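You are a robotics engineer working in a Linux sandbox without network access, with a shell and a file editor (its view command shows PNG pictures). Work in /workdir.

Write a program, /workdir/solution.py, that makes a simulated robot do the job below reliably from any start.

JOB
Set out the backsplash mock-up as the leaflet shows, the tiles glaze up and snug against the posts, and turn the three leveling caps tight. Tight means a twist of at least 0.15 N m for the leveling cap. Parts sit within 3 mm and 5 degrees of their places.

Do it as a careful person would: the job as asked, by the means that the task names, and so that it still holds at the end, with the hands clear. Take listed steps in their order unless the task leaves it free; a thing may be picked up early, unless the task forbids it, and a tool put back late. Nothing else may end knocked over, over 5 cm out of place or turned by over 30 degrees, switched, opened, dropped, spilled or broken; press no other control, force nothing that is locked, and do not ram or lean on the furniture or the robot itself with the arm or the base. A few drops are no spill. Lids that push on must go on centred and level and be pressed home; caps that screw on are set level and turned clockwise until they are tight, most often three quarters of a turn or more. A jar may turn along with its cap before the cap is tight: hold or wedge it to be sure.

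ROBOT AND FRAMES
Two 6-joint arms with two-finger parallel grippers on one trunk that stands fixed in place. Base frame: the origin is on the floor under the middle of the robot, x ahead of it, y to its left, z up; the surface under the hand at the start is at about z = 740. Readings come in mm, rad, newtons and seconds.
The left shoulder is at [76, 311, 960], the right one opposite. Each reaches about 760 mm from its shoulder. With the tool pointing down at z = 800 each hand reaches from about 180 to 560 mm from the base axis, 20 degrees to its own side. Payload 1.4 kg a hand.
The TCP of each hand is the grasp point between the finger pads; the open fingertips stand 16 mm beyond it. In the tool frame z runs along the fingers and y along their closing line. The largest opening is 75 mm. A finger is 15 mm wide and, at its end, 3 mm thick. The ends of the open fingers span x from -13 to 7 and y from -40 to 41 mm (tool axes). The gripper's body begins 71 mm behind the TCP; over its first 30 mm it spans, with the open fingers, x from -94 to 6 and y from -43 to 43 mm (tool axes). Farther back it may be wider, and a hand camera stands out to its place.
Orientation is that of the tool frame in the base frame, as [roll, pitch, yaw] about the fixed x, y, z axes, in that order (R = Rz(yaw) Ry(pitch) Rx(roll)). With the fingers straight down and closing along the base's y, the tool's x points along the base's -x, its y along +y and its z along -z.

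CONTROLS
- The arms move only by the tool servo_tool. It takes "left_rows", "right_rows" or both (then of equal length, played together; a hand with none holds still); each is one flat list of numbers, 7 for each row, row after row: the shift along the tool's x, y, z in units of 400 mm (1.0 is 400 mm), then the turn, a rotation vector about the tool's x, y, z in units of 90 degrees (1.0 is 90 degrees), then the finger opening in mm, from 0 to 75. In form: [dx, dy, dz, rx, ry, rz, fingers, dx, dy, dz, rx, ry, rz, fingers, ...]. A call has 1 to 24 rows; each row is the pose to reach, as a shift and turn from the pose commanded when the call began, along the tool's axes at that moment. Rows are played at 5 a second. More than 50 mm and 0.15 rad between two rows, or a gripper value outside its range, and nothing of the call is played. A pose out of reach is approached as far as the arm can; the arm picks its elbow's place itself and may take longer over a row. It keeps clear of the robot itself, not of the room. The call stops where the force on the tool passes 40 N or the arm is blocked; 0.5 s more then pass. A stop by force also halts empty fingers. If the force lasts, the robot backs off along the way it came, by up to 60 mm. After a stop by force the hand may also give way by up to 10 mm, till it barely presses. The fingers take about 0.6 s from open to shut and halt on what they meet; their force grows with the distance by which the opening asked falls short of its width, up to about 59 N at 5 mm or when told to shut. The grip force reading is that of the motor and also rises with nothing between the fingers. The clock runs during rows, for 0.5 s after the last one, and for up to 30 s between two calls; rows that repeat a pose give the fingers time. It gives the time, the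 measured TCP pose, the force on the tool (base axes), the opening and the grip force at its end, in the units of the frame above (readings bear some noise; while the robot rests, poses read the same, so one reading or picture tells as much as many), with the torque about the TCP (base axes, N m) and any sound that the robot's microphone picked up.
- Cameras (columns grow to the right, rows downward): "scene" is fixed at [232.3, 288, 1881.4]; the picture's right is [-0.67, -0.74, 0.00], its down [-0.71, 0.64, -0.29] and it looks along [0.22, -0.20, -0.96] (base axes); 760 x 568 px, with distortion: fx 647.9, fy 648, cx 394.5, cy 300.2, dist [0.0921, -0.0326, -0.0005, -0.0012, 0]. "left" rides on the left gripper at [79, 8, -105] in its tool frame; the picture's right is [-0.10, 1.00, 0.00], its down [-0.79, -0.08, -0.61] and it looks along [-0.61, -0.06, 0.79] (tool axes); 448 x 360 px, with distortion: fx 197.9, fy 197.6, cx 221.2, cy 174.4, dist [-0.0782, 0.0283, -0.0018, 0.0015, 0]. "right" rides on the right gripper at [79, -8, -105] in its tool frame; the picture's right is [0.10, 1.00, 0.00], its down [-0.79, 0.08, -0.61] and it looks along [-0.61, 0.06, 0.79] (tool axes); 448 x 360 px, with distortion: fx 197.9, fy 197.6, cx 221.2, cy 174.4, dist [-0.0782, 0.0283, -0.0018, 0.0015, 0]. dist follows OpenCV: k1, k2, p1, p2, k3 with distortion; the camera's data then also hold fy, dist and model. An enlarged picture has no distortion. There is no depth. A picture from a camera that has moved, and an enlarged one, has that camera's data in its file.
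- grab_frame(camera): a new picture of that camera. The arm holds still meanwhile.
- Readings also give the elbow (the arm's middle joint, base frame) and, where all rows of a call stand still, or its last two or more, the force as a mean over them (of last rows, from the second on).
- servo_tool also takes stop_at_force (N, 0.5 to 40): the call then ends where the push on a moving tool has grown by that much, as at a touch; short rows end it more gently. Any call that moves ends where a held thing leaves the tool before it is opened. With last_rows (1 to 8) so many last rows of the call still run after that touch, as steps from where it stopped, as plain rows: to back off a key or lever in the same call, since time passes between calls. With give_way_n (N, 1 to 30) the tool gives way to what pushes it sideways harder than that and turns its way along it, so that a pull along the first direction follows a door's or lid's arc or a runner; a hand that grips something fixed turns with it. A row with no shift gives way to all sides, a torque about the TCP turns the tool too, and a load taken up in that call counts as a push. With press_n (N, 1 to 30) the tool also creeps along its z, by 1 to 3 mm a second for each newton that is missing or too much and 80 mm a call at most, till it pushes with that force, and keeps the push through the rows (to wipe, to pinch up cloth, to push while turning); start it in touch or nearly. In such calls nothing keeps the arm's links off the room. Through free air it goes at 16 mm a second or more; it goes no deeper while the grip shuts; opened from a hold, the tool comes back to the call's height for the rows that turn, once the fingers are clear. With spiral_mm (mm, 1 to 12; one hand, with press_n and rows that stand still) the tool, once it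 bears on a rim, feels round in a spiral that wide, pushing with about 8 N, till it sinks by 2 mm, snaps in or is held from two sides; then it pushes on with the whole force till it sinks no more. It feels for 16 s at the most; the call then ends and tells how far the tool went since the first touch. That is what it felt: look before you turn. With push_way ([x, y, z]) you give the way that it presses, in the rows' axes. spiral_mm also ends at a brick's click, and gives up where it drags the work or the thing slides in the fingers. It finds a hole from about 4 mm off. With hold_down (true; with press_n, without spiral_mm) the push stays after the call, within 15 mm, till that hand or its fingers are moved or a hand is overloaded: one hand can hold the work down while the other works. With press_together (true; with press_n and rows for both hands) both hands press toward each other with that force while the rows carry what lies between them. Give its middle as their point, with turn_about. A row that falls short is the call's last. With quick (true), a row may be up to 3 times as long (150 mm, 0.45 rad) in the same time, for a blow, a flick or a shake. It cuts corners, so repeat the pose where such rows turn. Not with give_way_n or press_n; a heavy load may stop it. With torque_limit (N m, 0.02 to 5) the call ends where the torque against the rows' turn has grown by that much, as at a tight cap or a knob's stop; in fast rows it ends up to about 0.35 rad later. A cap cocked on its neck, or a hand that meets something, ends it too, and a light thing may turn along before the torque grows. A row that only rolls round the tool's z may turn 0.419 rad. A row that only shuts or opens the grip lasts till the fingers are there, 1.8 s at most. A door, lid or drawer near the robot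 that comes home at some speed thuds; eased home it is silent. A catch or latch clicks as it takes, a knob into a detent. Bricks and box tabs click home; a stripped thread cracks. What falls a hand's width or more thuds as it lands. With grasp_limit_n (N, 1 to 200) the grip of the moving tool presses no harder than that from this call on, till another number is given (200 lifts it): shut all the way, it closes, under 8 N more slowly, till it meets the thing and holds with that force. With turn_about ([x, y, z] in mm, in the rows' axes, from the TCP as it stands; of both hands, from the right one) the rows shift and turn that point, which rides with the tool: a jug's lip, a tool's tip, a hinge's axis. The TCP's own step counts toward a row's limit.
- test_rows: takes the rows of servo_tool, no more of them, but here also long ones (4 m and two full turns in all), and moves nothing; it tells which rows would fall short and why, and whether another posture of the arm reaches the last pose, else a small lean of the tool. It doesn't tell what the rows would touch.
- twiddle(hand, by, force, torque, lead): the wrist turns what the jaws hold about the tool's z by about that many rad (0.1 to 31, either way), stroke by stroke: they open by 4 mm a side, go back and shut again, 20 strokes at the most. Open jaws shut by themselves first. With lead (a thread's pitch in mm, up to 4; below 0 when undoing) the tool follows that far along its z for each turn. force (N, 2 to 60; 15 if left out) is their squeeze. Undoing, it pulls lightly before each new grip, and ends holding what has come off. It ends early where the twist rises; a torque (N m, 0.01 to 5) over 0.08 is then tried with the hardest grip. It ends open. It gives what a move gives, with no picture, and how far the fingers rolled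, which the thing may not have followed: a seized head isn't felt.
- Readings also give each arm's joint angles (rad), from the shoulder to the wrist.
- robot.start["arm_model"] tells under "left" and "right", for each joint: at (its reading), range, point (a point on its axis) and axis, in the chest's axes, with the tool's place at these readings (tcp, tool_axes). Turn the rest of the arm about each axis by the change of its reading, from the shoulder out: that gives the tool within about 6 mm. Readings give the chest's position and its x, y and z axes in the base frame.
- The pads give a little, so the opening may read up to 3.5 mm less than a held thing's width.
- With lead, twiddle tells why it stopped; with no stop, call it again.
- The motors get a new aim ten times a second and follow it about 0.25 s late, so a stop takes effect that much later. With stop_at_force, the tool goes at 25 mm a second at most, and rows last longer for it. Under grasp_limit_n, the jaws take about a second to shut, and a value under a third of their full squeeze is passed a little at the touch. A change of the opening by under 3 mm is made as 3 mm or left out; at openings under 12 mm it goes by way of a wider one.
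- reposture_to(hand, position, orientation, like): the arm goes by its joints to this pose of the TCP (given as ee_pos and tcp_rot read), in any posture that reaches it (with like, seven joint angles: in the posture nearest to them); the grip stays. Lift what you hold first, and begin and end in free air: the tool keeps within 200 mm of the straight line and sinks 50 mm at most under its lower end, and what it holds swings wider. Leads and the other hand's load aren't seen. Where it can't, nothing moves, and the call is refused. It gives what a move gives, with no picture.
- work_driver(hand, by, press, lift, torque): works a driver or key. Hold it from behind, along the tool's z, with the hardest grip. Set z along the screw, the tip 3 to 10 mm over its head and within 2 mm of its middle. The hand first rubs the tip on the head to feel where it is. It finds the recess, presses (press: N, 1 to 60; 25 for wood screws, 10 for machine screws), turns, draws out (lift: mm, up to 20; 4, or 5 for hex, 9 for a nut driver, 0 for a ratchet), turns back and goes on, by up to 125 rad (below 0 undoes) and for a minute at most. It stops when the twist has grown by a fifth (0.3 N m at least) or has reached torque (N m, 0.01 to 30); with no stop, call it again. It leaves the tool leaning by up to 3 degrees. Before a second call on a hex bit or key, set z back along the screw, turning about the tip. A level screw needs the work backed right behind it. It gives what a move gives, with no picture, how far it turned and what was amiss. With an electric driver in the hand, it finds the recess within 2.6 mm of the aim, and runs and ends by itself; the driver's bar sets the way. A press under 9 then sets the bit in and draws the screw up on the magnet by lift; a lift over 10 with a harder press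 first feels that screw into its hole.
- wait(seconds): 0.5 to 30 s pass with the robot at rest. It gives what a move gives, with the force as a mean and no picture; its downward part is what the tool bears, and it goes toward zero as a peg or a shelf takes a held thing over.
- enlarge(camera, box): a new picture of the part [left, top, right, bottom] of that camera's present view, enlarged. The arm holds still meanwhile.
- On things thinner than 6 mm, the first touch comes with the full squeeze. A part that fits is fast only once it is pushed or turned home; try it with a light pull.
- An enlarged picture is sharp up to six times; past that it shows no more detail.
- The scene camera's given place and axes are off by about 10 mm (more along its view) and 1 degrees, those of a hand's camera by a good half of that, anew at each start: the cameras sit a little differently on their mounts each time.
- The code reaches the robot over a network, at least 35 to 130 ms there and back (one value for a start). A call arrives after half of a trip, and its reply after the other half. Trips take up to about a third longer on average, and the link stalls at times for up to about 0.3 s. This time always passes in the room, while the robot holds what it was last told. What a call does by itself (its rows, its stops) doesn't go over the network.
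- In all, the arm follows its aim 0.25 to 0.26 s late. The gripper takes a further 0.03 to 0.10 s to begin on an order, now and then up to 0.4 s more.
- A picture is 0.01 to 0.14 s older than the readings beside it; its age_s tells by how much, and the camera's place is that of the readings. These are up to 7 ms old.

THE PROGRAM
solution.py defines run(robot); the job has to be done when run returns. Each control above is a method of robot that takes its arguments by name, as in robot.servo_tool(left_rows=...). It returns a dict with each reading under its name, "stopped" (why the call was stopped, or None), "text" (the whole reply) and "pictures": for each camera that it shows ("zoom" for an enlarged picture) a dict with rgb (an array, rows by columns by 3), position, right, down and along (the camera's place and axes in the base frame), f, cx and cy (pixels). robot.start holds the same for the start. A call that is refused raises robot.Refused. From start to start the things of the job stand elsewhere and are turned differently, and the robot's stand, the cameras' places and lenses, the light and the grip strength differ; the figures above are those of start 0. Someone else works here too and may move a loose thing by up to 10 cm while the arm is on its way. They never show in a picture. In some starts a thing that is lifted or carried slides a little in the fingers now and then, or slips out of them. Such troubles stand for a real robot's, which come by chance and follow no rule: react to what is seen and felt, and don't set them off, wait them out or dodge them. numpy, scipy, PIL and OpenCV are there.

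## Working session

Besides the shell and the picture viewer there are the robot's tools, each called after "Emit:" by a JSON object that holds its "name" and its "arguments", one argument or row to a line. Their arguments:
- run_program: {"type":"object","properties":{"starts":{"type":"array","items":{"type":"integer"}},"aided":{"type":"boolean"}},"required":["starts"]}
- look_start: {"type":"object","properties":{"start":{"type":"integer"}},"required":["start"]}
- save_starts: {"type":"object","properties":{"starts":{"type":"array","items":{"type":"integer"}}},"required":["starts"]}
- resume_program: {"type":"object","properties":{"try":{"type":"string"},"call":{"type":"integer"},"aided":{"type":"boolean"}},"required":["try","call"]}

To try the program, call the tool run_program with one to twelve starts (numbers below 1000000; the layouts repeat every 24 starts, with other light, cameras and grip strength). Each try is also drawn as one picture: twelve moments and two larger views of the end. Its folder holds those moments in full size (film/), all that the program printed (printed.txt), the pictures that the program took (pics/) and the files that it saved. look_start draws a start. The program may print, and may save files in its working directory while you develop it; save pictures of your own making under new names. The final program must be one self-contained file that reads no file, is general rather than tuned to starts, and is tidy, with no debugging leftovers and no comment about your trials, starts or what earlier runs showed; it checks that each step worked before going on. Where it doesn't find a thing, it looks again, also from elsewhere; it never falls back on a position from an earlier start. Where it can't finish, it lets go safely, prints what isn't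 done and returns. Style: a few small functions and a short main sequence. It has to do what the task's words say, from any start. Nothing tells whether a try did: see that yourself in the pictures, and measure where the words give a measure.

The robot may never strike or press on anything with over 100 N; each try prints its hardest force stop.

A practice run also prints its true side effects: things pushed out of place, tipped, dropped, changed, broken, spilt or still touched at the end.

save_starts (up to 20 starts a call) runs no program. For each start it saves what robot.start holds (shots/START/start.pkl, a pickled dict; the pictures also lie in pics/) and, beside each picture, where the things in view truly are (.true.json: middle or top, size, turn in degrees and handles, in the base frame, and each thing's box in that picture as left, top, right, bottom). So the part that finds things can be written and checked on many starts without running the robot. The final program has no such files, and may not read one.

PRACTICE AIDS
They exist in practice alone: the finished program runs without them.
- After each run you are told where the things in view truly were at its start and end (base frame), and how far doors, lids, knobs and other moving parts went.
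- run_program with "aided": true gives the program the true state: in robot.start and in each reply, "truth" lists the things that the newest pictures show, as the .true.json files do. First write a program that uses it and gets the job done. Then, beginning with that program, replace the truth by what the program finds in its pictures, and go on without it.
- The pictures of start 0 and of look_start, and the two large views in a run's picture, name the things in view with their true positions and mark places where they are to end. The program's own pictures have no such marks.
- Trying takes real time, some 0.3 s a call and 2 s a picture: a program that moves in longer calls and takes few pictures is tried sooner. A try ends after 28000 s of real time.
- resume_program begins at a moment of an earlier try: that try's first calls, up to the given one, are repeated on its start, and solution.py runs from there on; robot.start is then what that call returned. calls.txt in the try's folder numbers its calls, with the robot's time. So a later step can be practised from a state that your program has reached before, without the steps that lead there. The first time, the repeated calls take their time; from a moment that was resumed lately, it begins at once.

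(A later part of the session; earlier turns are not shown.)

```bash
cd /workdir/dev; ls; wc -l src/*.py; cat src/10_geo.py src/20_shapes.py
```

```text
build.py
cal009.pkl
cal_006_start0.pkl
cal_006_start25.pkl
dbg.py
e1.py
e2.py
e3.py
e4.py
e5.py
kin0.py
lib.py
log.py
m1.py
m10.py
m2.py
m3.py
m4.py
m5.py
m6.py
m7.py
m8.py
m9.py
mont.py
notes.py
ov.py
p1.py
p2.py
p3.py
p4.py
src
t1.py
t10.py
t11.py
t12.py
t13.py
t14.py
t15.py
t16.py
t17.py
t18.py
t2.py
t3.py
t4.py
t5.py
t6.py
t7.py
t8.py
t9.py
traj.py
util.py
v0.py
   80 src/10_geo.py
  127 src/20_shapes.py
  153 src/30_arm.py
  196 src/40_vision.py
   72 src/42_map.py
   36 src/44_calib.py
  161 src/50_bench.py
  120 src/60_plan.py
   66 src/70_skills.py
 1011 total
"""Sets out the backsplash mock-up: two rows of tiles, spacers, edge trim and three leveling caps.

Lengths are in mm, poses are 4x4 matrices.  The hand cameras find the parts by colour and measure
them by fitting their edges.  Every such fit also refines a model of each arm's errors, so that
moves can be planned in the true frame of the table.
"""
from collections import namedtuple

import cv2
import numpy as np
from numpy.linalg import inv, norm
from scipy.ndimage import gaussian_filter1d, maximum_filter1d
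from scipy.spatial import ConvexHull
from scipy.spatial.transform import Rotation

DEG = np.pi / 180
X, Y, Z = 0, 1, 2


class Trouble(Exception):
    """A step did not work out."""


# ---------------------------------------------------------------- poses (all work on stacks)

def shift(x=0.0, y=0.0, z=0.0):
    place = np.stack(np.broadcast_arrays(x, y, z), -1)
    pose = np.tile(np.eye(4), place.shape[:-1] + (1, 1))
    pose[..., :3, 3] = place
    return pose


def turn(axis, angle):
    i, j = (axis + 1) % 3, (axis + 2) % 3
    pose = np.tile(np.eye(4), np.shape(angle) + (1, 1))
    pose[..., i, i] = pose[..., j, j] = np.cos(angle)
    pose[..., j, i], pose[..., i, j] = np.sin(angle), -np.sin(angle)
    return pose


def to_pose(step):
    """The pose of a shift and a rotation vector."""
    step = np.array(step, float)
    pose = shift(step[..., 0], step[..., 1], step[..., 2])
    pose[..., :3, :3] = Rotation.from_rotvec(step[..., 3:].reshape(-1, 3)).as_matrix().reshape(pose[..., :3, :3].shape)
    return pose


def to_step(pose):
    spin = Rotation.from_matrix(pose[..., :3, :3].reshape(-1, 3, 3)).as_rotvec()
    return np.concatenate([pose[..., :3, 3], spin.reshape(pose.shape[:-2] + (3,))], -1)


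def carry(pose, points):
    """Points given in the frame `pose`, in the outer frame."""
    return np.asarray(points, float) @ np.swapaxes(pose[..., :3, :3], -1, -2) + pose[..., None, :3, 3]


def yaw_of(pose):
    return np.arctan2(pose[..., 1, 0], pose[..., 0, 0])


def flat(pose, z):
    """The level pose at height z that is nearest to `pose`."""
    return shift(pose[..., 0, 3], pose[..., 1, 3], z) @ turn(Z, yaw_of(pose))


def straight(start, end):
    """Poses along the straight way from start to end."""
    step = to_step(inv(start) @ end)
    count = int(norm(step[:3]) / 10 + norm(step[3:]) / 0.1) + 2
    return start @ to_pose(np.arange(1, count + 1)[:, None] / count * step)


def grid(*axes):
    return [values.ravel() for values in np.meshgrid(*axes, indexing='ij')]


DOWN = turn(Y, np.pi)


# ---------------------------------------------------------------- shapes

class Solid:
    """A convex body with its faces and edges."""

    def __init__(self, corners):
        self.corners = np.array(corners, float)
        hull = ConvexHull(self.corners)
        self.faces = np.unique(hull.equations.round(6), axis=0)
        edges = []
        for i, (triangle, neighbours) in enumerate(zip(hull.simplices, hull.neighbors)):
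            for k, j in enumerate(neighbours):
                normals = hull.equations[[i, j], :3]
                if i < j and normals[0] @ normals[1] < 0.9999:
                    edges.append(np.vstack([self.corners[np.delete(triangle, k)], normals]))
        self.edges = np.array(edges)

    def depth(self, points):
        """How far inside the points lie; negative outside."""
        return -(points @ self.faces[:, :3].T + self.faces[:, 3]).max(-1)

    def hides(self, points, eye, margin):
        """Whether the solid, grown by the margin, is in the way from each point to the eye."""
        start = points @ self.faces[:, :3].T + self.faces[:, 3] - margin
        rate = (eye - points) @ self.faces[:, :3].T + 1e-9
        cross = -start / rate
        return np.where(rate < 0, cross, 0).max(1).clip(0) < np.where(rate > 0, cross, 1).min(1)


def box(x, y, z):
    return Solid(np.transpose(grid(x, y, z)))


def lathe(rings, x=0.0, y=0.0, sides=16):
    """A round body from (radius, height) pairs."""
    angles = np.arange(sides) * 2 * np.pi / sides
    return Solid([(x + r * np.cos(a), y + r * np.sin(a), z) for r, z in rings for a in angles])


TABLE, BOARD_TOP, TILE_THICK = 740.0, 764.0, 10.0
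POSTS, PINS, PIN_Y = (-104.0, 0.0, 104.0), (-165.0, 165.0), -60.0
POST_HEIGHT, PIN_HEIGHT = 34.0, 10.0

# The board's origin is the middle of its top; that of a part is the middle of its underside.
SHAPES = {
    'board': [box((-185, 185), (-80, 80), (-24, 0))]
    + [box((x - 11, x + 11), (-1.8, 1.8), (0, 9)) for x in POSTS]
    + [box((x - 1.8, x + 1.8), (1.8, 12), (0, 9)) for x in POSTS]
    + [lathe([(3.8, 12), (3.8, 32), (2.5, POST_HEIGHT)], x, sides=12) for x in POSTS]
    + [lathe([(3, 0), (3, 8.5), (1.8, PIN_HEIGHT)], x, PIN_Y, sides=12) for x in PINS],
    'teal tile': [box((-50, 50), (-25, 25), (0, TILE_THICK))],
    'cream tile': [box((-50, 50), (-25, 25), (0, TILE_THICK))],
    'half tile': [box((-24, 24), (-25, 25), (0, TILE_THICK))],
    'trim': [box((-174, 174), (-7, 7), (0, 11))],
    'spacer': [box((-8.7, 8.7), (-1.3, 1.3), (0, 8.3)), box((-9.8, 9.8), (-9.8, 9.8), (8.3, 10.5)),
               box((-8.2, 8.2), (-5.6, 5.6), (10.5, 24.6))],
    'cap': [lathe([(18.2, 0), (18.2, 2.8), (13.5, 11)], sides=24), lathe([(12.9, 11), (12.9, 32.5), (11.7, 35)], sides=24)],
    'block': [box((-50, 50), (-23, 23), (0, 20)), box((-12, 12), (-45, 45), (0, 7))],
}
PRINTED_LINES = np.array([[(-172, 0, 0), (172, 0, 0)], [(-172, 52, 0), (172, 52, 0)],
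                          [(-154, -46, 0), (-154, 66, 0)], [(154, -46, 0), (154, 66, 0)]], float)

# A finger's cross-sections: tool z, tool x of the back edge, thickness.  Its front edge is at x = 7.
FINGER = np.array([(16, -5, 2.5), (-11, -33, 7.0), (-40, -64, 16.0), (-58, -105, 23.0), (-70, -105, 23.0)])
FRONT, TIP = 7.0, 16.0
HAND_BODY = [box((-96, 7), (-48, 48), (-92, -66)), box((-95, -15), (-30, 30), (-150, -92))]
CAMERA_BODY = box((70, 103), (-22, 22), (-138, -105))


def finger_solids(opening):
    return [Solid([(x, side * (opening / 2 + y), z) for z, back, thick in FINGER[i:i + 2]
                   for x in (back, FRONT) for y in (0, thick)])
            for side in (-1, 1) for i in range(len(FINGER) - 1)]


def hand_points(opening):
    """Points on the outside of the hand, in the tool frame."""
    points = [solid.corners + 4 * np.sign(solid.corners - solid.corners.mean(0)) for solid in HAND_BODY + [CAMERA_BODY]]
    points += [(corners[:, None] + corners[None]).reshape(-1, 3) / 2 for corners in points]
    for z in (16, 12, 7, 1, -6, -14, -24, -34, -46, -58):
        back, thick = (np.interp(-z, -FINGER[:, 0], column) for column in FINGER[:, 1:].T)
        across = np.linspace(back, FRONT, int((FRONT - back) / (6 if z > -20 else 14)) + 2)
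        sides = np.outer((-1, 1), opening / 2 + np.array([0, thick])).ravel()
        points.append(np.transpose(grid(across, sides, [z])))
    return np.unique(np.vstack(points), axis=0)


class Thing:
    """A thing on the table, where it was last seen."""

    def __init__(self, kind, pose, solids=None):
        self.kind, self.pose, self.solids = kind, pose, solids or SHAPES[kind]
        self.corners = np.vstack([solid.corners for solid in self.solids])
        self.slot, self.measured = None, False

    @property
    def place(self):
        return self.pose[:3, 3]

    @property
    def points(self):
        """Its corners, and more points along its length."""
        return (np.linspace(-1, 1, 9)[:, None, None] ** (1, 0, 0) * self.corners).reshape(-1, 3)


class Relief:
    """The height of the table and of the things on it, millimetre by millimetre."""

    ORIGIN, SIZE = np.array([100, -800]), np.array([800, 1600])

    def __init__(self, things):
        heights = np.full(self.SIZE[::-1], TABLE, np.float32)
        for corners in sorted((carry(thing.pose, solid.corners) for thing in things for solid in thing.solids),
                              key=lambda corners: corners[:, 2].max()):
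            hull = cv2.convexHull(np.int32((corners[:, :2] - self.ORIGIN).round()))
            cv2.fillConvexPoly(heights, hull, float(corners[:, 2].max()))
        self.grown = {0: heights}

    def clearance(self, points, margin):
        """How far each set of points lies above all that is within the margin of it, sideways."""
        if margin not in self.grown:
            shape = cv2.MORPH_ELLIPSE if margin < 12 else cv2.MORPH_RECT
            self.grown[margin] = cv2.dilate(self.grown[0], cv2.getStructuringElement(shape, (2 * margin + 1,) * 2))
        cells = np.clip(points[..., :2] - self.ORIGIN + 0.5, 0, self.SIZE - 1).astype(int)
        return (points[..., 2] - self.grown[margin][cells[..., 1], cells[..., 0]]).min(-1)
```

```bash
cd /workdir/dev; cat src/30_arm.py src/40_vision.py
```

```text
# ---------------------------------------------------------------- the arms

LINKS = [shift(), shift(x=20), shift(z=264), shift(245, 0, 60), shift(x=74), shift()]
AXES = (Z, Y, Y, Y, Z, X)
FLANGE = shift(166.2, 0, -44) @ turn(Y, 90 * DEG)
LOWEST = np.array([-2.4, -0.5, -1.15, -1.49, -1.49, -2.01])
HIGHEST = np.array([2.4, 1.9, 1.35, 1.49, 1.49, 2.01])
STIFF_ELBOW = -0.7
FRICTION = np.array([0.27, 0.85, 0.58, 0.47, 0.48, 0.48]) * DEG
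MASSES = [(1, 1.0, (0, 0, 132)), (2, 1.0, (122, 0, 30)), (3, 0.5, (74, 0, 0)), (5, 1.0, (56, 0, -4))]

# An arm's errors: joint offsets, sag per N m, backlash, the stand's pose and the camera's mount.
OFFSET, SAG, BACKLASH, STAND, MOUNT = (slice(i, i + 6) for i in range(0, 30, 6))
USUAL_ERRORS = np.concatenate([np.zeros(6), np.array([0, 0.05, 0.1, 0.5, 0.5, 0.3]) * DEG,
                               np.array([0.16, 0.03, 0, 0, 0.1, 0.055]) * DEG, np.zeros(12)])
ERROR_SPREAD = np.concatenate([np.array([2, 1, 1, 3, 2, 3]) * DEG, np.array([1e-3, 0.1, 0.15, 0.4, 0.4, 0.3]) * DEG,
                               np.array([0.06, 0.03, 0.03, 0.04, 0.06, 0.05]) * DEG,
                               [3, 3, 3, DEG, DEG, 0.01 * DEG], [7, 7, 7, 0.7 * DEG, 0.7 * DEG, 0.7 * DEG]])


def link_poses(q):
    poses = [np.eye(4)]
    for i, (link, axis) in enumerate(zip(LINKS, AXES)):
        poses.append(poses[-1] @ link @ turn(axis, q[..., i]))
    return poses[1:]


def gravity_torques(q):
    links = link_poses(q)
    torques = np.zeros(q.shape)
    for link, mass, centre in MASSES:
        for i in range(link + 1):
            lever = carry(links[link], [centre])[..., 0, :] - links[i][..., :3, 3]
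            torques[..., i] += (np.cross(lever, (0, 0, -9.81e-3 * mass)) * links[i][..., :3, AXES[i]]).sum(-1)
    return torques


def joints_for(pose):
    """Inverse kinematics in the arm's own frame; a pose out of reach gives a straight elbow."""
    wrist = pose @ inv(FLANGE)
    swing = np.arctan2(wrist[..., 1, 3], wrist[..., 0, 3])
    wrist = turn(Z, -swing) @ wrist
    pitch = np.arctan2(-wrist[..., 2, 0], wrist[..., 0, 0])
    out, up = wrist[..., 0, 3] - 20 - 74 * np.cos(pitch), wrist[..., 2, 3] + 74 * np.sin(pitch)
    upper, fore = 264, np.hypot(245, 60)
    bend = np.arccos(np.clip((out ** 2 + up ** 2 - upper ** 2 - fore ** 2) / (2 * upper * fore), -1, 1))
    shoulder = np.arctan2(out, up) - np.arctan2(fore * np.sin(bend), upper + fore * np.cos(bend))
    elbow = bend - np.arctan2(245, 60)
    return np.stack([swing, shoulder, elbow, pitch - shoulder - elbow, np.arcsin(wrist[..., 1, 0].clip(-1, 1)),
                     np.arctan2(-wrist[..., 1, 2], wrist[..., 1, 1])], -1)


def slack(q):
    """How far the joints are from their limits."""
    return np.minimum(q - LOWEST, HIGHEST - q).min(-1)


class Arm:
    """One arm: its readings, the model of its errors, and its moves."""

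    def __init__(self, robot, side):
        self.robot, self.side = robot, side
        self.outward = 1 if side == 'left' else -1
        self.base = shift(60, 300 * self.outward, 960)
        self.lens = turn(Z, 5.6 * DEG * self.outward) @ shift(79.6, 0, -105) @ turn(Z, 90 * DEG) @ turn(X, -37.75 * DEG)
        self.parked = np.array([0.9 * self.outward, -0.2, 0.23, 1.3, 0, 0])
        self.errors = USUAL_ERRORS.copy()
        self.sense = np.zeros(6)
        self.opening = 75.0
        self.held = self.grasp = None
        self.read(robot.start)
        self.aim = self.q

    def read(self, reply):
        pose = shift(*reply[self.side + '_ee_pos'])
        pose[:3, :3] = Rotation.from_euler('xyz', reply[self.side + '_tcp_rot']).as_matrix()
        self.q = joints_for(inv(self.base) @ pose)
        self.width = reply[self.side + '_width']
        self.reply = reply

    def true_pose(self, q, sense=0.0, errors=None):
        """Where the tool really is when the joints read q and last moved in the given sense."""
        errors = self.errors if errors is None else errors
        bent = q + errors[..., OFFSET] + errors[..., SAG] * gravity_torques(q) - errors[..., BACKLASH] * sense
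        return self.base @ to_pose(errors[..., STAND]) @ link_poses(bent)[-1] @ FLANGE

    @property
    def pose(self):
        return self.true_pose(self.q, self.sense)

    @property
    def camera(self):
        """The camera's true pose in the tool frame."""
        return self.lens @ to_pose(self.errors[MOUNT])

    def joints(self, pose):
        """The readings, backlash aside, at which the tool is truly at `pose`."""
        bent = joints_for(inv(self.base @ to_pose(self.errors[STAND])) @ pose)
        return bent - self.errors[OFFSET] - self.errors[SAG] * gravity_torques(bent)

    def play(self, aims, opening=None, **options):
        """Sends joint aims as rows; tells whether they were played to the end."""
        self.opening = self.opening if opening is None else opening
        aims = np.clip(aims, LOWEST - 0.03, HIGHEST + 0.03)
        for first in range(0, len(aims), 24):
            poses = link_poses(np.vstack([self.aim, aims[first:first + 24]]))[-1] @ FLANGE
            steps = to_step(inv(poses[0]) @ poses[1:]) / np.repeat([400, np.pi / 2], 3)
            rows = np.column_stack([steps, np.full(len(steps), self.opening)])
            self.read(self.robot.servo_tool(**{self.side + '_rows': rows.ravel().tolist()}, **options))
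            self.aim = aims[first:first + 24][-1]
            if self.reply['stopped'] or 'out of reach' in self.reply['text']:
                self.aim = self.q
                return False
        return True

    def follow(self, path, opening=None, pace=1.0, relax=True, **options):
        """Moves through joint positions, leading each joint by its friction and its backlash."""
        backlash = self.errors[BACKLASH]
        path = np.vstack([self.q - backlash * self.sense, path])
        poses = link_poses(path)[-1] @ FLANGE
        steps = to_step(inv(poses[:-1]) @ poses[1:])
        rows = np.maximum(norm(steps[:, :3], axis=1) / 30, norm(steps[:, 3:], axis=1) / 0.095) / pace
        rows *= 1 + 8 * np.maximum(STIFF_ELBOW - path[1:, 2], 0) * min(pace, 1)
        time = np.append(0, np.cumsum(rows + 1e-9))
        ticks = np.linspace(0, time[-1], int(time[-1]) + 2)
        path = np.column_stack([np.interp(ticks, time, joint) for joint in path.T])
        aims, heading = [], 0
        for step, q in zip(np.diff(path, axis=0) / (0.08 * DEG), path[1:]):
            self.sense, heading = np.clip(self.sense + step, -1, 1), np.clip(heading + step, -1, 1)
            aims.append(q + backlash * self.sense + FRICTION * heading)
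        aims += [aims[-1]] * 2 + [aims[-1] - FRICTION * heading] * relax
        done = self.play(np.array(aims), opening, **options)
        if path[:, 2].min() < STIFF_ELBOW - 0.15:
            self.read(self.robot.wait(seconds=1.2))
        return done

    def glide(self, *poses, pace=0.3, **options):
        """Moves the tool along straight lines through the poses."""
        starts = (self.pose,) + poses
        return self.follow(np.vstack([self.joints(straight(*ends)) for ends in zip(starts, poses)]), pace=pace, **options)

    def settle_at(self, pose, within=0.8, tries=4):
        """Glides to a pose in free air, and again until the readings agree."""
        for _ in range(tries):
            self.glide(pose)
            self.aim = self.aim + np.clip(0.3 * (self.q - self.aim), -0.1 * DEG, 0.1 * DEG)
            if norm(self.pose[:3, 3] - pose[:3, 3]) < within:
                break

    def grip(self, opening, **options):
        self.play(self.aim[None], opening, **options)


# ---------------------------------------------------------------- pictures and edge fitting

PICTURE = np.array([448, 360])


class View:
    """A picture from a hand camera, enlarged round a point if one is given."""

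    def __init__(self, arm, point=None, zoom=1.0):
        self.arm, self.q, self.sense, self.width = arm, arm.q, arm.sense, arm.width
        half = PICTURE / zoom / 2
        middle = half
        if point is not None:
            x, y, z = carry(inv(self.pose), [point])[0]
            camera = arm.robot.start['pictures'][arm.side]
            middle = np.array([camera['cx'], camera['cy']]) + camera['f'] * np.array([x, y]) / max(z, 1)
        middle = np.clip(middle, half, PICTURE - half)
        crop = np.append(middle - half, middle + half).round().astype(int).tolist()
        picture = arm.robot.enlarge(camera=arm.side, box=crop)['pictures']['zoom']
        self.rgb = picture['rgb'].astype(np.float32)
        self.f, self.centre = picture['f'], np.array([picture['cx'], picture['cy']])

    @property
    def tool(self):
        return self.arm.true_pose(self.q, self.sense)

    @property
    def pose(self):
        return self.tool @ self.arm.camera

    def pixels(self, points):
        """Where points given in the camera's frame show."""
        return self.centre + self.f * points[..., :2] / np.maximum(points[..., 2:], 1)

    def shows(self, points, others=(), margin=2.0, hidden_by=1.0):
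        """Which points given in the camera's frame are in the picture with nothing in front."""
        pixels = self.pixels(points)
        seen = np.all((pixels > 3) & (pixels < PICTURE - 4), 1) & (points[:, 2] > 20)
        starts = points * (1 - 4 / norm(points, axis=1, keepdims=True))
        screens = [(self.arm.camera, finger_solids(self.width) + HAND_BODY, margin)]
        screens += [(inv(thing.pose) @ self.pose, thing.solids, hidden_by) for thing in others]
        for camera, solids, grown in screens:
            for solid in solids:
                seen[seen] = ~solid.hides(carry(camera, starts[seen]), camera[:3, 3], grown)
        return seen


def sample_lines(ends, spacing):
    """Points along lines, the direction at each, and the number of its line."""
    way = ends[:, 1] - ends[:, 0]
    counts = np.ceil(norm(way, axis=1) / spacing).astype(int)
    line = np.repeat(np.arange(len(ends)), counts)
    share = np.concatenate([(np.arange(count) + 0.5) / count for count in counts])
    return ends[line, 0] + share[:, None] * way[line], way[line] / norm(way[line], axis=1, keepdims=True), line


def outline(solids, eye, spacing):
    """Points on the silhouette of solids, with directions that have the inside on their left."""
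    found = []
    for solid in solids:
        facing = ((eye - solid.edges[:, :1]) * solid.edges[:, 2:]).sum(2) > 0
        rim = solid.edges[facing[:, 0] != facing[:, 1]]
        points, ways, _ = sample_lines(rim[:, :2], spacing)
        ways *= np.sign((np.cross(ways, points - eye) * (solid.corners.mean(0) - points)).sum(1))[:, None]
        free = np.ones(len(points), bool)
        for other in solids:
            if other is not solid:
                free &= ~other.hides(2 * points - eye, eye, 0.2)
        found.append(np.hstack([points, ways])[free])
    return np.hsplit(np.vstack(found), 2)


def trace_edges(view, image, points, ways, radius, thin):
    """Looks across each expected edge, or thin dark line, for the real one."""
    pixels = view.pixels(points)
    along = view.pixels(points + 0.2 * ways) - pixels
    along /= norm(along, axis=1, keepdims=True) + 1e-9
    inward = np.column_stack([along[:, 1], -along[:, 0]])
    step = max(0.25, radius / 16)
    offsets = np.arange(-radius - 12 * step, radius + 12.5 * step, step)
    profile = 0
    for aside in (-1.5, 0, 1.5):
        spots = ((pixels + aside * along)[:, None] + offsets[:, None] * inward[:, None]).astype(np.float32)
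        profile = profile + cv2.remap(image, spots, None, cv2.INTER_CUBIC, borderMode=cv2.BORDER_REPLICATE) / 3
    response = np.where(thin[:, None], 40 * gaussian_filter1d(profile, 3.5, order=2), 10 * gaussian_filter1d(profile, 3.5, order=1))
    peak = (response * np.exp(-0.5 * (offsets / radius) ** 2))[:, 12:-12].argmax(1) + 12
    rows = np.arange(len(peak))
    for _ in range(3):
        peak += np.sign(response[rows, peak + 1] - response[rows, peak - 1]).astype(int) * (
            np.maximum(response[rows, peak + 1], response[rows, peak - 1]) > response[rows, peak])
    before, strength, after = (response[rows, peak + k] for k in (-1, 0, 1))
    bend = np.minimum(before - 2 * strength + after, -1e-9)
    found = offsets[peak] + step * np.clip((before - after) / (2 * bend), -1, 1)
    return pixels + found[:, None] * inward, inward, strength


def pixel_rates(view, points, normals, pivot):
    """How fast points move along image normals when they shift and turn with `pivot`."""
    pull = np.column_stack([normals, -(normals * points[:, :2]).sum(1) / points[:, 2]]) * view.f / points[:, 2:]
    return np.hstack([pull @ pivot[:3, :3], np.cross(points - pivot[:3, 3], pull) @ pivot[:3, :3]])


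FOCUS = shift(z=130)
LOW=[True]
FLAT_KINDS = ('teal tile', 'cream tile', 'half tile')


class Fit:
    """The pose in which a shape's outline matches a picture best.

    `spread` tells how far the guess may be off, as shifts and turns in the frame `pivot`.
    """

    def __init__(self, view, kind, guess, spread, pivot=None, others=(), search=6.0):
        self.view = view
        power, tint, solids = LOOKS[kind]
        image = (((view.rgb + 10) / 120) ** power - 1) @ np.float32(tint) / power
        camera = view.pose
        pivot = inv(camera) @ (flat(guess, guess[2, 3]) if pivot is None else pivot)
        lever = inv(pivot) @ inv(camera) @ guess
        step, self.seen, self.score = np.zeros(6), pivot @ lever, 0.0
        scale = view.f / max(abs(self.seen[2, 3] if kind != 'board' else norm(inv(self.seen)[2, 3]) * 1.2), 60)
        finest = max(1.5, 0.7 * scale)
        radii = [r for r in search * scale * 0.6 ** np.arange(8) if r > finest] + [finest, finest]
        for radius in radii:
            points, ways = outline(solids, inv(self.seen)[:3, 3], max(0.7, 3.5 / scale))
            if kind in FLAT_KINDS:
                lower, along = outline(SHAPES[kind], inv(self.seen)[:3, 3], max(0.7, 3.5 / scale))
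                apart = ~solids[0].hides(lower, inv(self.seen)[:3, 3], 1 + 0.8 * radius / scale) & (lower[:, 2] < 9) & LOW[0]
                points, ways = np.vstack([points, lower[apart]]), np.vstack([ways, along[apart]])
            thin = np.zeros(len(points), bool)
            if kind == 'board' and radius < 7 * scale:
                marks = sample_lines(PRINTED_LINES, 3.5 / scale)
                points, ways = np.vstack([points, marks[0]]), np.vstack([ways, marks[1]])
                thin = np.append(thin, np.ones(len(marks[0]), bool))
            keep = view.shows(carry(self.seen, points), others, 2.0 + 0.3 * radius / scale, 3.0 if kind == 'board' else 0.3)
            if keep.sum() < 12:
                return
            points, ways, thin = points[keep], ways[keep], thin[keep]
            goals, normals, strength = trace_edges(view, image, carry(self.seen, points), ways @ self.seen[:3, :3].T, radius, thin)
            trust = np.clip(strength / np.where(thin, 0.04, 0.12), 0, 1) ** 2 * np.where(thin | (kind != 'board'), 1, 0.3)
            for k in range(6):
                placed = carry(self.seen, points)
                miss = ((goals - view.pixels(placed)) * normals).sum(1)
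                sigma = max(0.3 * finest, 0.5 * radius * 0.75 ** k)
                weight = trust / (1 + (miss / sigma) ** 2 / 2) ** 2 / sigma ** 2 / 4
                rates = pixel_rates(view, placed, normals, pivot @ shift(*step[:3]))
                stiffness = np.diag(1 / np.square(spread))
                step += np.linalg.solve(rates.T * weight @ rates + stiffness, rates.T @ (weight * miss) - stiffness @ step)
                self.seen = pivot @ to_pose(step) @ lever
        rates = pixel_rates(view, placed, normals, FOCUS)
        self.information = rates.T * weight @ rates
        self.hits = (np.abs(miss) < finest) & (strength > np.where(thin, 0.015, 0.05))
        side = np.round(np.arctan2(ways[:, 1], ways[:, 0]) / (90 * DEG)) % 4 + 4 * thin
        merit = self.hits * (1 - 0.3 * np.abs(miss) / finest)
        self.score = float(np.mean([merit[side == k].mean() for k in range(8) if (side == k).sum() > 4] or 0))
        self.points, self.goals, self.miss, self.strength, self.thin = points, goals, miss, strength, thin

    @property
    def pose(self):
        return self.view.pose @ self.seen


def best_fit(view, kind, guesses, *args, enough=0.88, **options):
    """Tries the guesses in turn until one gives a clear match."""
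    fits = []
    for guess in guesses:
        fits.append(Fit(view, kind, guess, *args, **options))
        if fits[-1].score > enough:
            break
    return max(fits, key=lambda fit: fit.score)


def around(pose, pitch, rings):
    """Guesses on a level grid round a pose, the nearest first."""
    x, y = grid(*[pitch * np.arange(-rings, rings + 1)] * 2)
    order = np.argsort(np.hypot(x, y))
    return shift(x[order], y[order]) @ pose


def face(x, y, z):
    return box((-x, x), (-y, y), (z - 0.05, z))


# How each thing stands out: a power and a mix of red, green and blue that is high inside, and its outline.
LOOKS = {
    'board': (2.0, (0, 0.25, 0.5), [face(184.7, 79.7, 0)]),
    'teal tile': (1.5, (-0.7, 0.7, 0.7), [face(49.8, 24.8, 9.9)]),
    'cream tile': (3.0, (0.25, 0.25, 0), [face(49.8, 24.8, 9.9)]),
    'half tile': (3.0, (0.25, 0.25, 0), [face(23.8, 24.8, 9.9)]),
    'trim': (3.0, (0, 0.25, 0.25), [face(173.9, 6.87, 11)]),
    'spacer': (1.0, (0, 1, -1), SHAPES['spacer']),
    'cap': (1.0, (1, -1, 0), SHAPES['cap']),
}
```

```bash
cd /workdir/dev; cat src/42_map.py src/44_calib.py src/50_bench.py
```

```text
# ---------------------------------------------------------------- a map of the table

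CELL = 2.0
MAP = np.stack(np.meshgrid(np.arange(150, 850, CELL), np.arange(-780, 780, CELL), TABLE + 11, indexing='ij'), -1)[:, :, 0]
TABLE_COLOUR = np.array([0.24, 0.21, 4.38])


def colours(view):
    """Redness, yellowness and brightness against the brown of the table, and where the hand leaves them in view."""
    red, green, blue = np.log(view.rgb + 8).transpose(2, 0, 1)
    image = np.dstack([red - green, green - blue, green])
    brown = np.all(np.abs(image - TABLE_COLOUR) < (0.1, 0.11, 0.55), 2)
    image -= np.median(image[brown], 0) if brown.mean() > 0.05 else TABLE_COLOUR
    rows, columns = grid(np.arange(1.5, PICTURE[1], 4), np.arange(1.5, PICTURE[0], 4))
    rays = np.column_stack([(np.column_stack([columns, rows]) - view.centre) / view.f, np.ones(len(rows))])
    free = cv2.resize(np.uint8(view.shows(400 * rays, margin=6)).reshape(PICTURE[::-1] // 4), red.shape[::-1])
    return np.dstack([image * free[..., None], free]).astype(np.float32)


def mosaic(views):
    """The colours of the table top from above, blended so that near and steep views count most."""
    total = np.zeros(MAP.shape[:2] + (4,))
    for view in views:
        camera = view.pose
        points = carry(inv(camera), MAP)
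        steepness = (camera[2, 3] - TABLE) / norm(points, axis=2)
        weight = steepness ** 8 * (points[..., 2] > 30) * (steepness > 0.4)
        total += weight[..., None] * cv2.remap(colours(view), view.pixels(points).astype(np.float32), None, cv2.INTER_LINEAR)
    return total[..., :3] / np.where(total[..., 3:] > 0, total[..., 3:], np.nan)


def patches(mask, finest):
    """The outlines, in the table's frame, of the patches of a mask that are at least so many cells wide."""
    mask = cv2.morphologyEx(np.uint8(mask), cv2.MORPH_OPEN, np.ones((finest, finest)))
    contours = cv2.findContours(mask, cv2.RETR_EXTERNAL, cv2.CHAIN_APPROX_NONE)[0]
    return [np.float32(MAP[contour[:, 0, 1], contour[:, 0, 0], :2]) for contour in contours]


def prism(outline, low, high):
    corners = cv2.approxPolyDP(cv2.convexHull(outline), 5, True)[:, 0]
    return Solid([(x, y, z) for x, y in corners for z in (low, high)])


def read_map(views):
    """The table top, and the things on it whose colour and size show in the views."""
    red, yellow, bright = mosaic(views).transpose(2, 0, 1)
    brown = (np.abs(red) < 0.11) & (np.abs(yellow) < 0.16) & (bright < 0.4)
    pale = (red + yellow < -0.22) & (red > -0.3)
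    top = prism(max(patches(brown, 15), key=cv2.contourArea), 0, 2000)
    things = [Thing('leaflet', np.eye(4), [prism(patch, TABLE, TABLE + 300)])
              for patch in patches((red + yellow < -0.2) | (red + yellow > 0.25), 11)
              if patch[:, 0].max() > 800 and patch[:, 0].min() > 600 and np.ptp(patch[:, 1]) > 150]
    for kind, mask, lengths, widths in (
            ('board', pale & (bright > 0.2), (310, 430), (125, 210)),
            ('teal tile', (red < -0.3) & (yellow < -0.1), (82, 125), (38, 72)),
            ('cream tile', pale & (bright > 0.66), (84, 116), (38, 64)),
            ('half tile', pale & (bright > 0.66), (39, 62), (37, 60)),
            ('trim', (red + yellow < -0.25) & (bright > 0.66), (310, 375), (6, 28)),
            ('spacer', (yellow - red > 0.3) & (yellow > 0.1) & (bright > 0.2), (14, 50), (11, 36)),
            ('cap', (red > 0.12) & (red + yellow > 0.25), (28, 85), (24, 55)),
            ('block', (yellow - red > 0.08) & (red > -0.16) & (yellow < 0.22) & (bright > 0.35), (60, 120), (28, 70))):
        mask = cv2.morphologyEx(np.uint8(mask), cv2.MORPH_CLOSE, np.ones((5, 5) if kind == 'block' else (1, 1)))
        for patch in patches(mask, 21 if kind == 'board' else 3):
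            middle, size, angle = cv2.minAreaRect(patch)
            pose = shift(*middle, BOARD_TOP if kind == 'board' else TABLE) @ turn(Z, (angle + 90 * (size[1] > size[0])) * DEG)
            sized = lengths[0] < max(size) + CELL < lengths[1] and widths[0] < min(size) + CELL < widths[1]
            if (sized and cv2.contourArea(patch) > 0.55 * size[0] * size[1] and top.depth(pose[:3, 3]) > 10
                    and all(thing.solids[0].depth(pose[:3, 3] + (0, 0, 9)) < 0 for thing in things if thing.kind == 'leaflet')):
                things.append(Thing(kind, pose))
    return top, things


# ---------------------------------------------------------------- calibration

def misfits(arm, fits, board, changes):
    """The weighted misfit of an arm's sightings of the board, for each change of its errors and of the board's place."""
    q, sense, seen, information = (np.array(column) for column in zip(*[
        (fit.view.q, fit.view.sense, fit.seen, fit.information) for fit in fits]))
    doubt = inv(information + 1e-4 * np.eye(6)) + np.diag(np.square([0.4, 0.4, 0.4, 0.003, 0.003, 0.003]))
    errors = arm.errors + changes[:, None, :-3]
    boards = board @ shift(changes[:, -3], changes[:, -2]) @ turn(Z, changes[:, -1])
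    cameras = arm.true_pose(q, sense, errors) @ arm.lens @ to_pose(errors[..., MOUNT])
    off = to_step(inv(cameras @ FOCUS) @ boards[:, None] @ inv(seen) @ FOCUS)
    return np.einsum('nji,pnj->npi', np.linalg.cholesky(inv(doubt)), off)


def calibrate(arms, fits, board):
    """Improves the errors of both arms and the pose of the board so that all sightings agree."""
    count = len(USUAL_ERRORS)
    changes = np.vstack([np.zeros(count + 3), 1e-5 * np.eye(count + 3)])
    stiffness = np.concatenate([ERROR_SPREAD, ERROR_SPREAD, np.full(3, 100)]) ** -2.0
    for _ in range(3):
        normal = np.diag(stiffness)
        push = stiffness * np.concatenate([USUAL_ERRORS - arm.errors for arm in arms] + [np.zeros(3)])
        for number, arm in enumerate(arms):
            own = [fit for fit in fits if fit.view.arm is arm]
            free = np.append(np.arange(count) + number * count, 2 * count + np.arange(3))
            for miss, *changed in misfits(arm, own, board.pose, changes) if own else []:
                rates = (np.array(changed) - miss) / 1e-5
                weight = 1 / (1 + miss @ miss / 25)
                normal[np.ix_(free, free)] += weight * rates @ rates.T
                push[free] -= weight * rates @ miss
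        change = np.linalg.solve(normal, push)
        for number, arm in enumerate(arms):
            arm.errors = arm.errors + change[number * count:(number + 1) * count]
        board.pose = board.pose @ shift(*change[-3:-1]) @ turn(Z, change[-1])


# ---------------------------------------------------------------- the bench

SWEET_RAY = np.array([0, -0.34, 0.94])
GOOD = 0.78

# Views of the board for the calibration: lean, roll, spin, distance, and a shift along the board.
CALIBRATION_VIEWS = [(5, 0, 0, 260, 0), (35, 0, 0, 230, 50), (-10, 0, 0, 190, -50), (30, 0, 60, 220, 0),
                     (0, 0, 95, 190, 50), (10, -25, 80, 200, -50), (15, -25, 0, 210, 0), (15, 25, 0, 210, 50),
                     (10, 25, -80, 200, -50), (0, 0, -95, 190, 0), (30, 0, -60, 220, 50)]


def outer_points(arm):
    """Points of the hand and of what it holds, in the tool frame."""
    return np.vstack([hand_points(arm.opening)] + ([carry(arm.grasp, arm.held.points)] if arm.held else []))


class Bench:
    """The arms and what is known of the table."""

    def __init__(self, robot):
        self.arms = [Arm(robot, 'left'), Arm(robot, 'right')]
        self.top, self.board, self.things = None, None, []

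    def all_but(self, *things):
        return [thing for thing in self.things if thing not in things]

    def nearest_arm(self, point):
        return min(self.arms, key=lambda arm: norm(point[:2] - arm.base[:2, 3]))

    def headroom(self, points):
        """How far each set of points lies above the height at which it can pass over everything."""
        floor = np.full(points.shape[:-1], TABLE + (48 if self.board else 85))
        if self.board:
            over = np.all(np.abs(carry(inv(self.board.pose), points)[..., :2]) < (225, 120), -1)
            floor[over] = BOARD_TOP + (58 if any(thing.slot for thing in self.things if thing.kind == 'cap') else 48)
        return (points[..., 2] - floor).min(-1)

    def travel(self, arm, q, opening=None):
        """Rises clear of everything, swings over and comes down at the joint position q."""
        for other in self.arms:
            if other is not arm and np.abs(other.q - other.parked).max() > 0.1 and q is not arm.parked:
                self.travel(other, other.parked)
        points = outer_points(arm)
        poses = arm.true_pose(np.linspace(arm.q, q, 24))
        placed = carry(poses, points)
        limit = min([thing.corners[:, 0].min() - 25 for thing in self.things if thing.kind == 'leaflet'], default=700)
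        over = shift(-np.maximum(placed[..., 0].max(1) - max(limit, placed[[0, -1], :, 0].max()), 0)) @ poses
        rise = maximum_filter1d(np.maximum(-self.headroom(carry(over, points)), 0), 5)
        over = shift(z=rise) @ over
        path = arm.joints(np.vstack([straight(poses[0], over[0]), over, straight(over[-1], poses[-1])]))
        if not arm.follow(np.clip(path, LOWEST, HIGHEST), opening):
            raise Trouble('the %s arm was stopped on its way' % arm.side)

    def face(self, arm, point, lean=0, roll=0, spin=0, distance=200):
        """Brings the camera to look at a point, leaning out farther if it must; tells whether it could."""
        away = np.asarray(point) - arm.base[:3, 3]
        tools = (turn(Z, np.arctan2(away[1], away[0])) @ turn(Y, -np.arange(lean, 62, 4) * DEG)
                 @ turn(X, roll * DEG) @ turn(Z, spin * DEG) @ DOWN)
        tools[:, :3, 3] = point - carry(tools @ arm.camera, [SWEET_RAY * distance])[:, 0]
        q, placed = arm.joints(tools), carry(tools, outer_points(arm))
        fine = (slack(q) > 0) & (q[:, 2] > STIFF_ELBOW) & (self.headroom(placed) > -8)
        fine &= Relief(self.all_but(arm.held)).clearance(placed, 20) > 0
        if fine.any():
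            self.travel(arm, q[fine.argmax()], None if arm.held else 75)
        return fine.any()

    def survey(self, sideways=1):
        """Pictures of the whole table."""
        views = []
        for arm in self.arms:
            for azimuth in np.array([42, 21, 0, -21, -42]) * DEG * arm.outward:
                point = carry(flat(arm.base, TABLE) @ turn(Z, azimuth), [(440, 0, 0)])[0]
                if self.face(arm, point, 0, 15 * arm.outward * sideways, -90 * arm.outward * sideways, 330):
                    views.append(View(arm))
        return views

    def take_stock(self):
        """Finds the board, calibrates the arms on it, and finds the parts."""
        views = []
        for sideways in (1, -1, 0):
            views += self.survey(sideways)
            self.top, self.things = read_map(views)
            self.board = next((thing for thing in self.things if thing.kind == 'board'), None)
            if self.board:
                break
        else:
            raise Trouble('the board was not found')
        fits = []
        for arm in self.arms[::-1]:
            for lean, roll, spin, distance, aside in CALIBRATION_VIEWS:
                along = np.clip(carry(inv(self.board.pose), [arm.base[:3, 3]])[0, 0], -60, 60) + aside
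                if self.face(arm, carry(self.board.pose, [(along, 0, 0)])[0], lean, roll, spin, distance):
                    views.append(View(arm))
                    fit = self.find_board(views[-1], either_way=not fits)
                    if fit.score > GOOD:
                        self.board.pose = self.board.pose if fits else flat(fit.pose, BOARD_TOP)
                        fits.append(fit)
                        calibrate(self.arms, fits, self.board)
            if sum(fit.view.arm is arm for fit in fits) < 4:
                raise Trouble('the %s camera could not measure the board' % arm.side)
        self.top, things = read_map(views)
        self.things = [self.board] + [thing for thing in things if thing.kind != 'board']

    def find_board(self, view, either_way=False):
        return max((best_fit(view, 'board', around(self.board.pose @ turn(Z, angle), 20, 2), [20, 20, 15, 0.06, 0.06, 0.06],
                             pivot=view.tool, search=15) for angle in (0, np.pi)[:1 + either_way]), key=lambda fit: fit.score)

    def measure_board(self, view, spread=2.0):
        """Updates the board, and with it all that lies on it, from a picture; tells whether that worked."""
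        screens = [thing for thing in self.things if thing.slot or thing is view.arm.held]
        for scale in (1, 4):
            fit = Fit(view, 'board', self.board.pose, scale * spread * np.array([1, 1, 1, 0.003, 0.003, 0.004]),
                      pivot=flat(view.tool, BOARD_TOP), others=screens, search=4 * scale)
            if fit.score > GOOD:
                for thing in screens:
                    if thing.slot:
                        thing.pose = fit.pose @ inv(self.board.pose) @ thing.pose
                self.board.pose = fit.pose
                return True
        return False

    def close_up(self, arm, thing):
        middle = carry(thing.pose, [thing.corners.mean(0)])[0]
        distance = norm(middle - (arm.pose @ arm.camera)[:3, 3])
        return View(arm, middle, np.clip(0.85 * distance / (norm(np.ptp(thing.corners, axis=0)) / 2 + 22), 1, 4))

    def measure(self, arm, thing, afresh=False):
        """Updates a thing that lies about from a close picture; tells whether it was there."""
        view = self.close_up(arm, thing)
        guesses = resting_poses(thing) if afresh else [thing.pose]
        spread = [8, 8, 2.0, 0.015, 0.015, 0.25 if afresh else 0.1]
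        fit = best_fit(view, thing.kind, guesses, spread, others=self.all_but(thing), search=10 if afresh else 7, enough=2)
        if fit.score > GOOD:
            thing.pose, thing.measured = fit.pose, True
        return fit.score > GOOD

    def measure_held(self, arm, view=None):
        """Updates how the held thing sits in the fingers; tells whether it showed there."""
        arm.held.pose = arm.pose @ arm.grasp
        view = view or self.close_up(arm, arm.held)
        for scale in (1, 3):
            fit = Fit(view, arm.held.kind, arm.held.pose, scale * np.array([2, 1, 1.5, 0.01, 0.03, 0.01]),
                      pivot=view.tool @ shift(z=10), search=4 * scale)
            if fit.score > GOOD:
                arm.held.pose, arm.grasp = fit.pose, arm.camera @ fit.seen
                return True
        return False


ON_ITS_SIDE = shift(0, 0, 9.0) @ turn(X, 106 * DEG) @ shift(z=-12.5)


def resting_poses(thing):
    """The ways in which a thing may lie that look alike on the map."""
    level = flat(thing.pose, thing.place[2])
    if thing.kind == 'spacer':
        level = flat(thing.pose @ shift(z=12.5), TABLE)
        return [*(level @ turn(Z, np.arange(6) * 30 * DEG)), *(level @ turn(Z, np.arange(12) * 30 * DEG) @ ON_ITS_SIDE)]
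    return level @ turn(Z, np.array([0, 90] if thing.kind == 'half tile' else [0]) * DEG)
```

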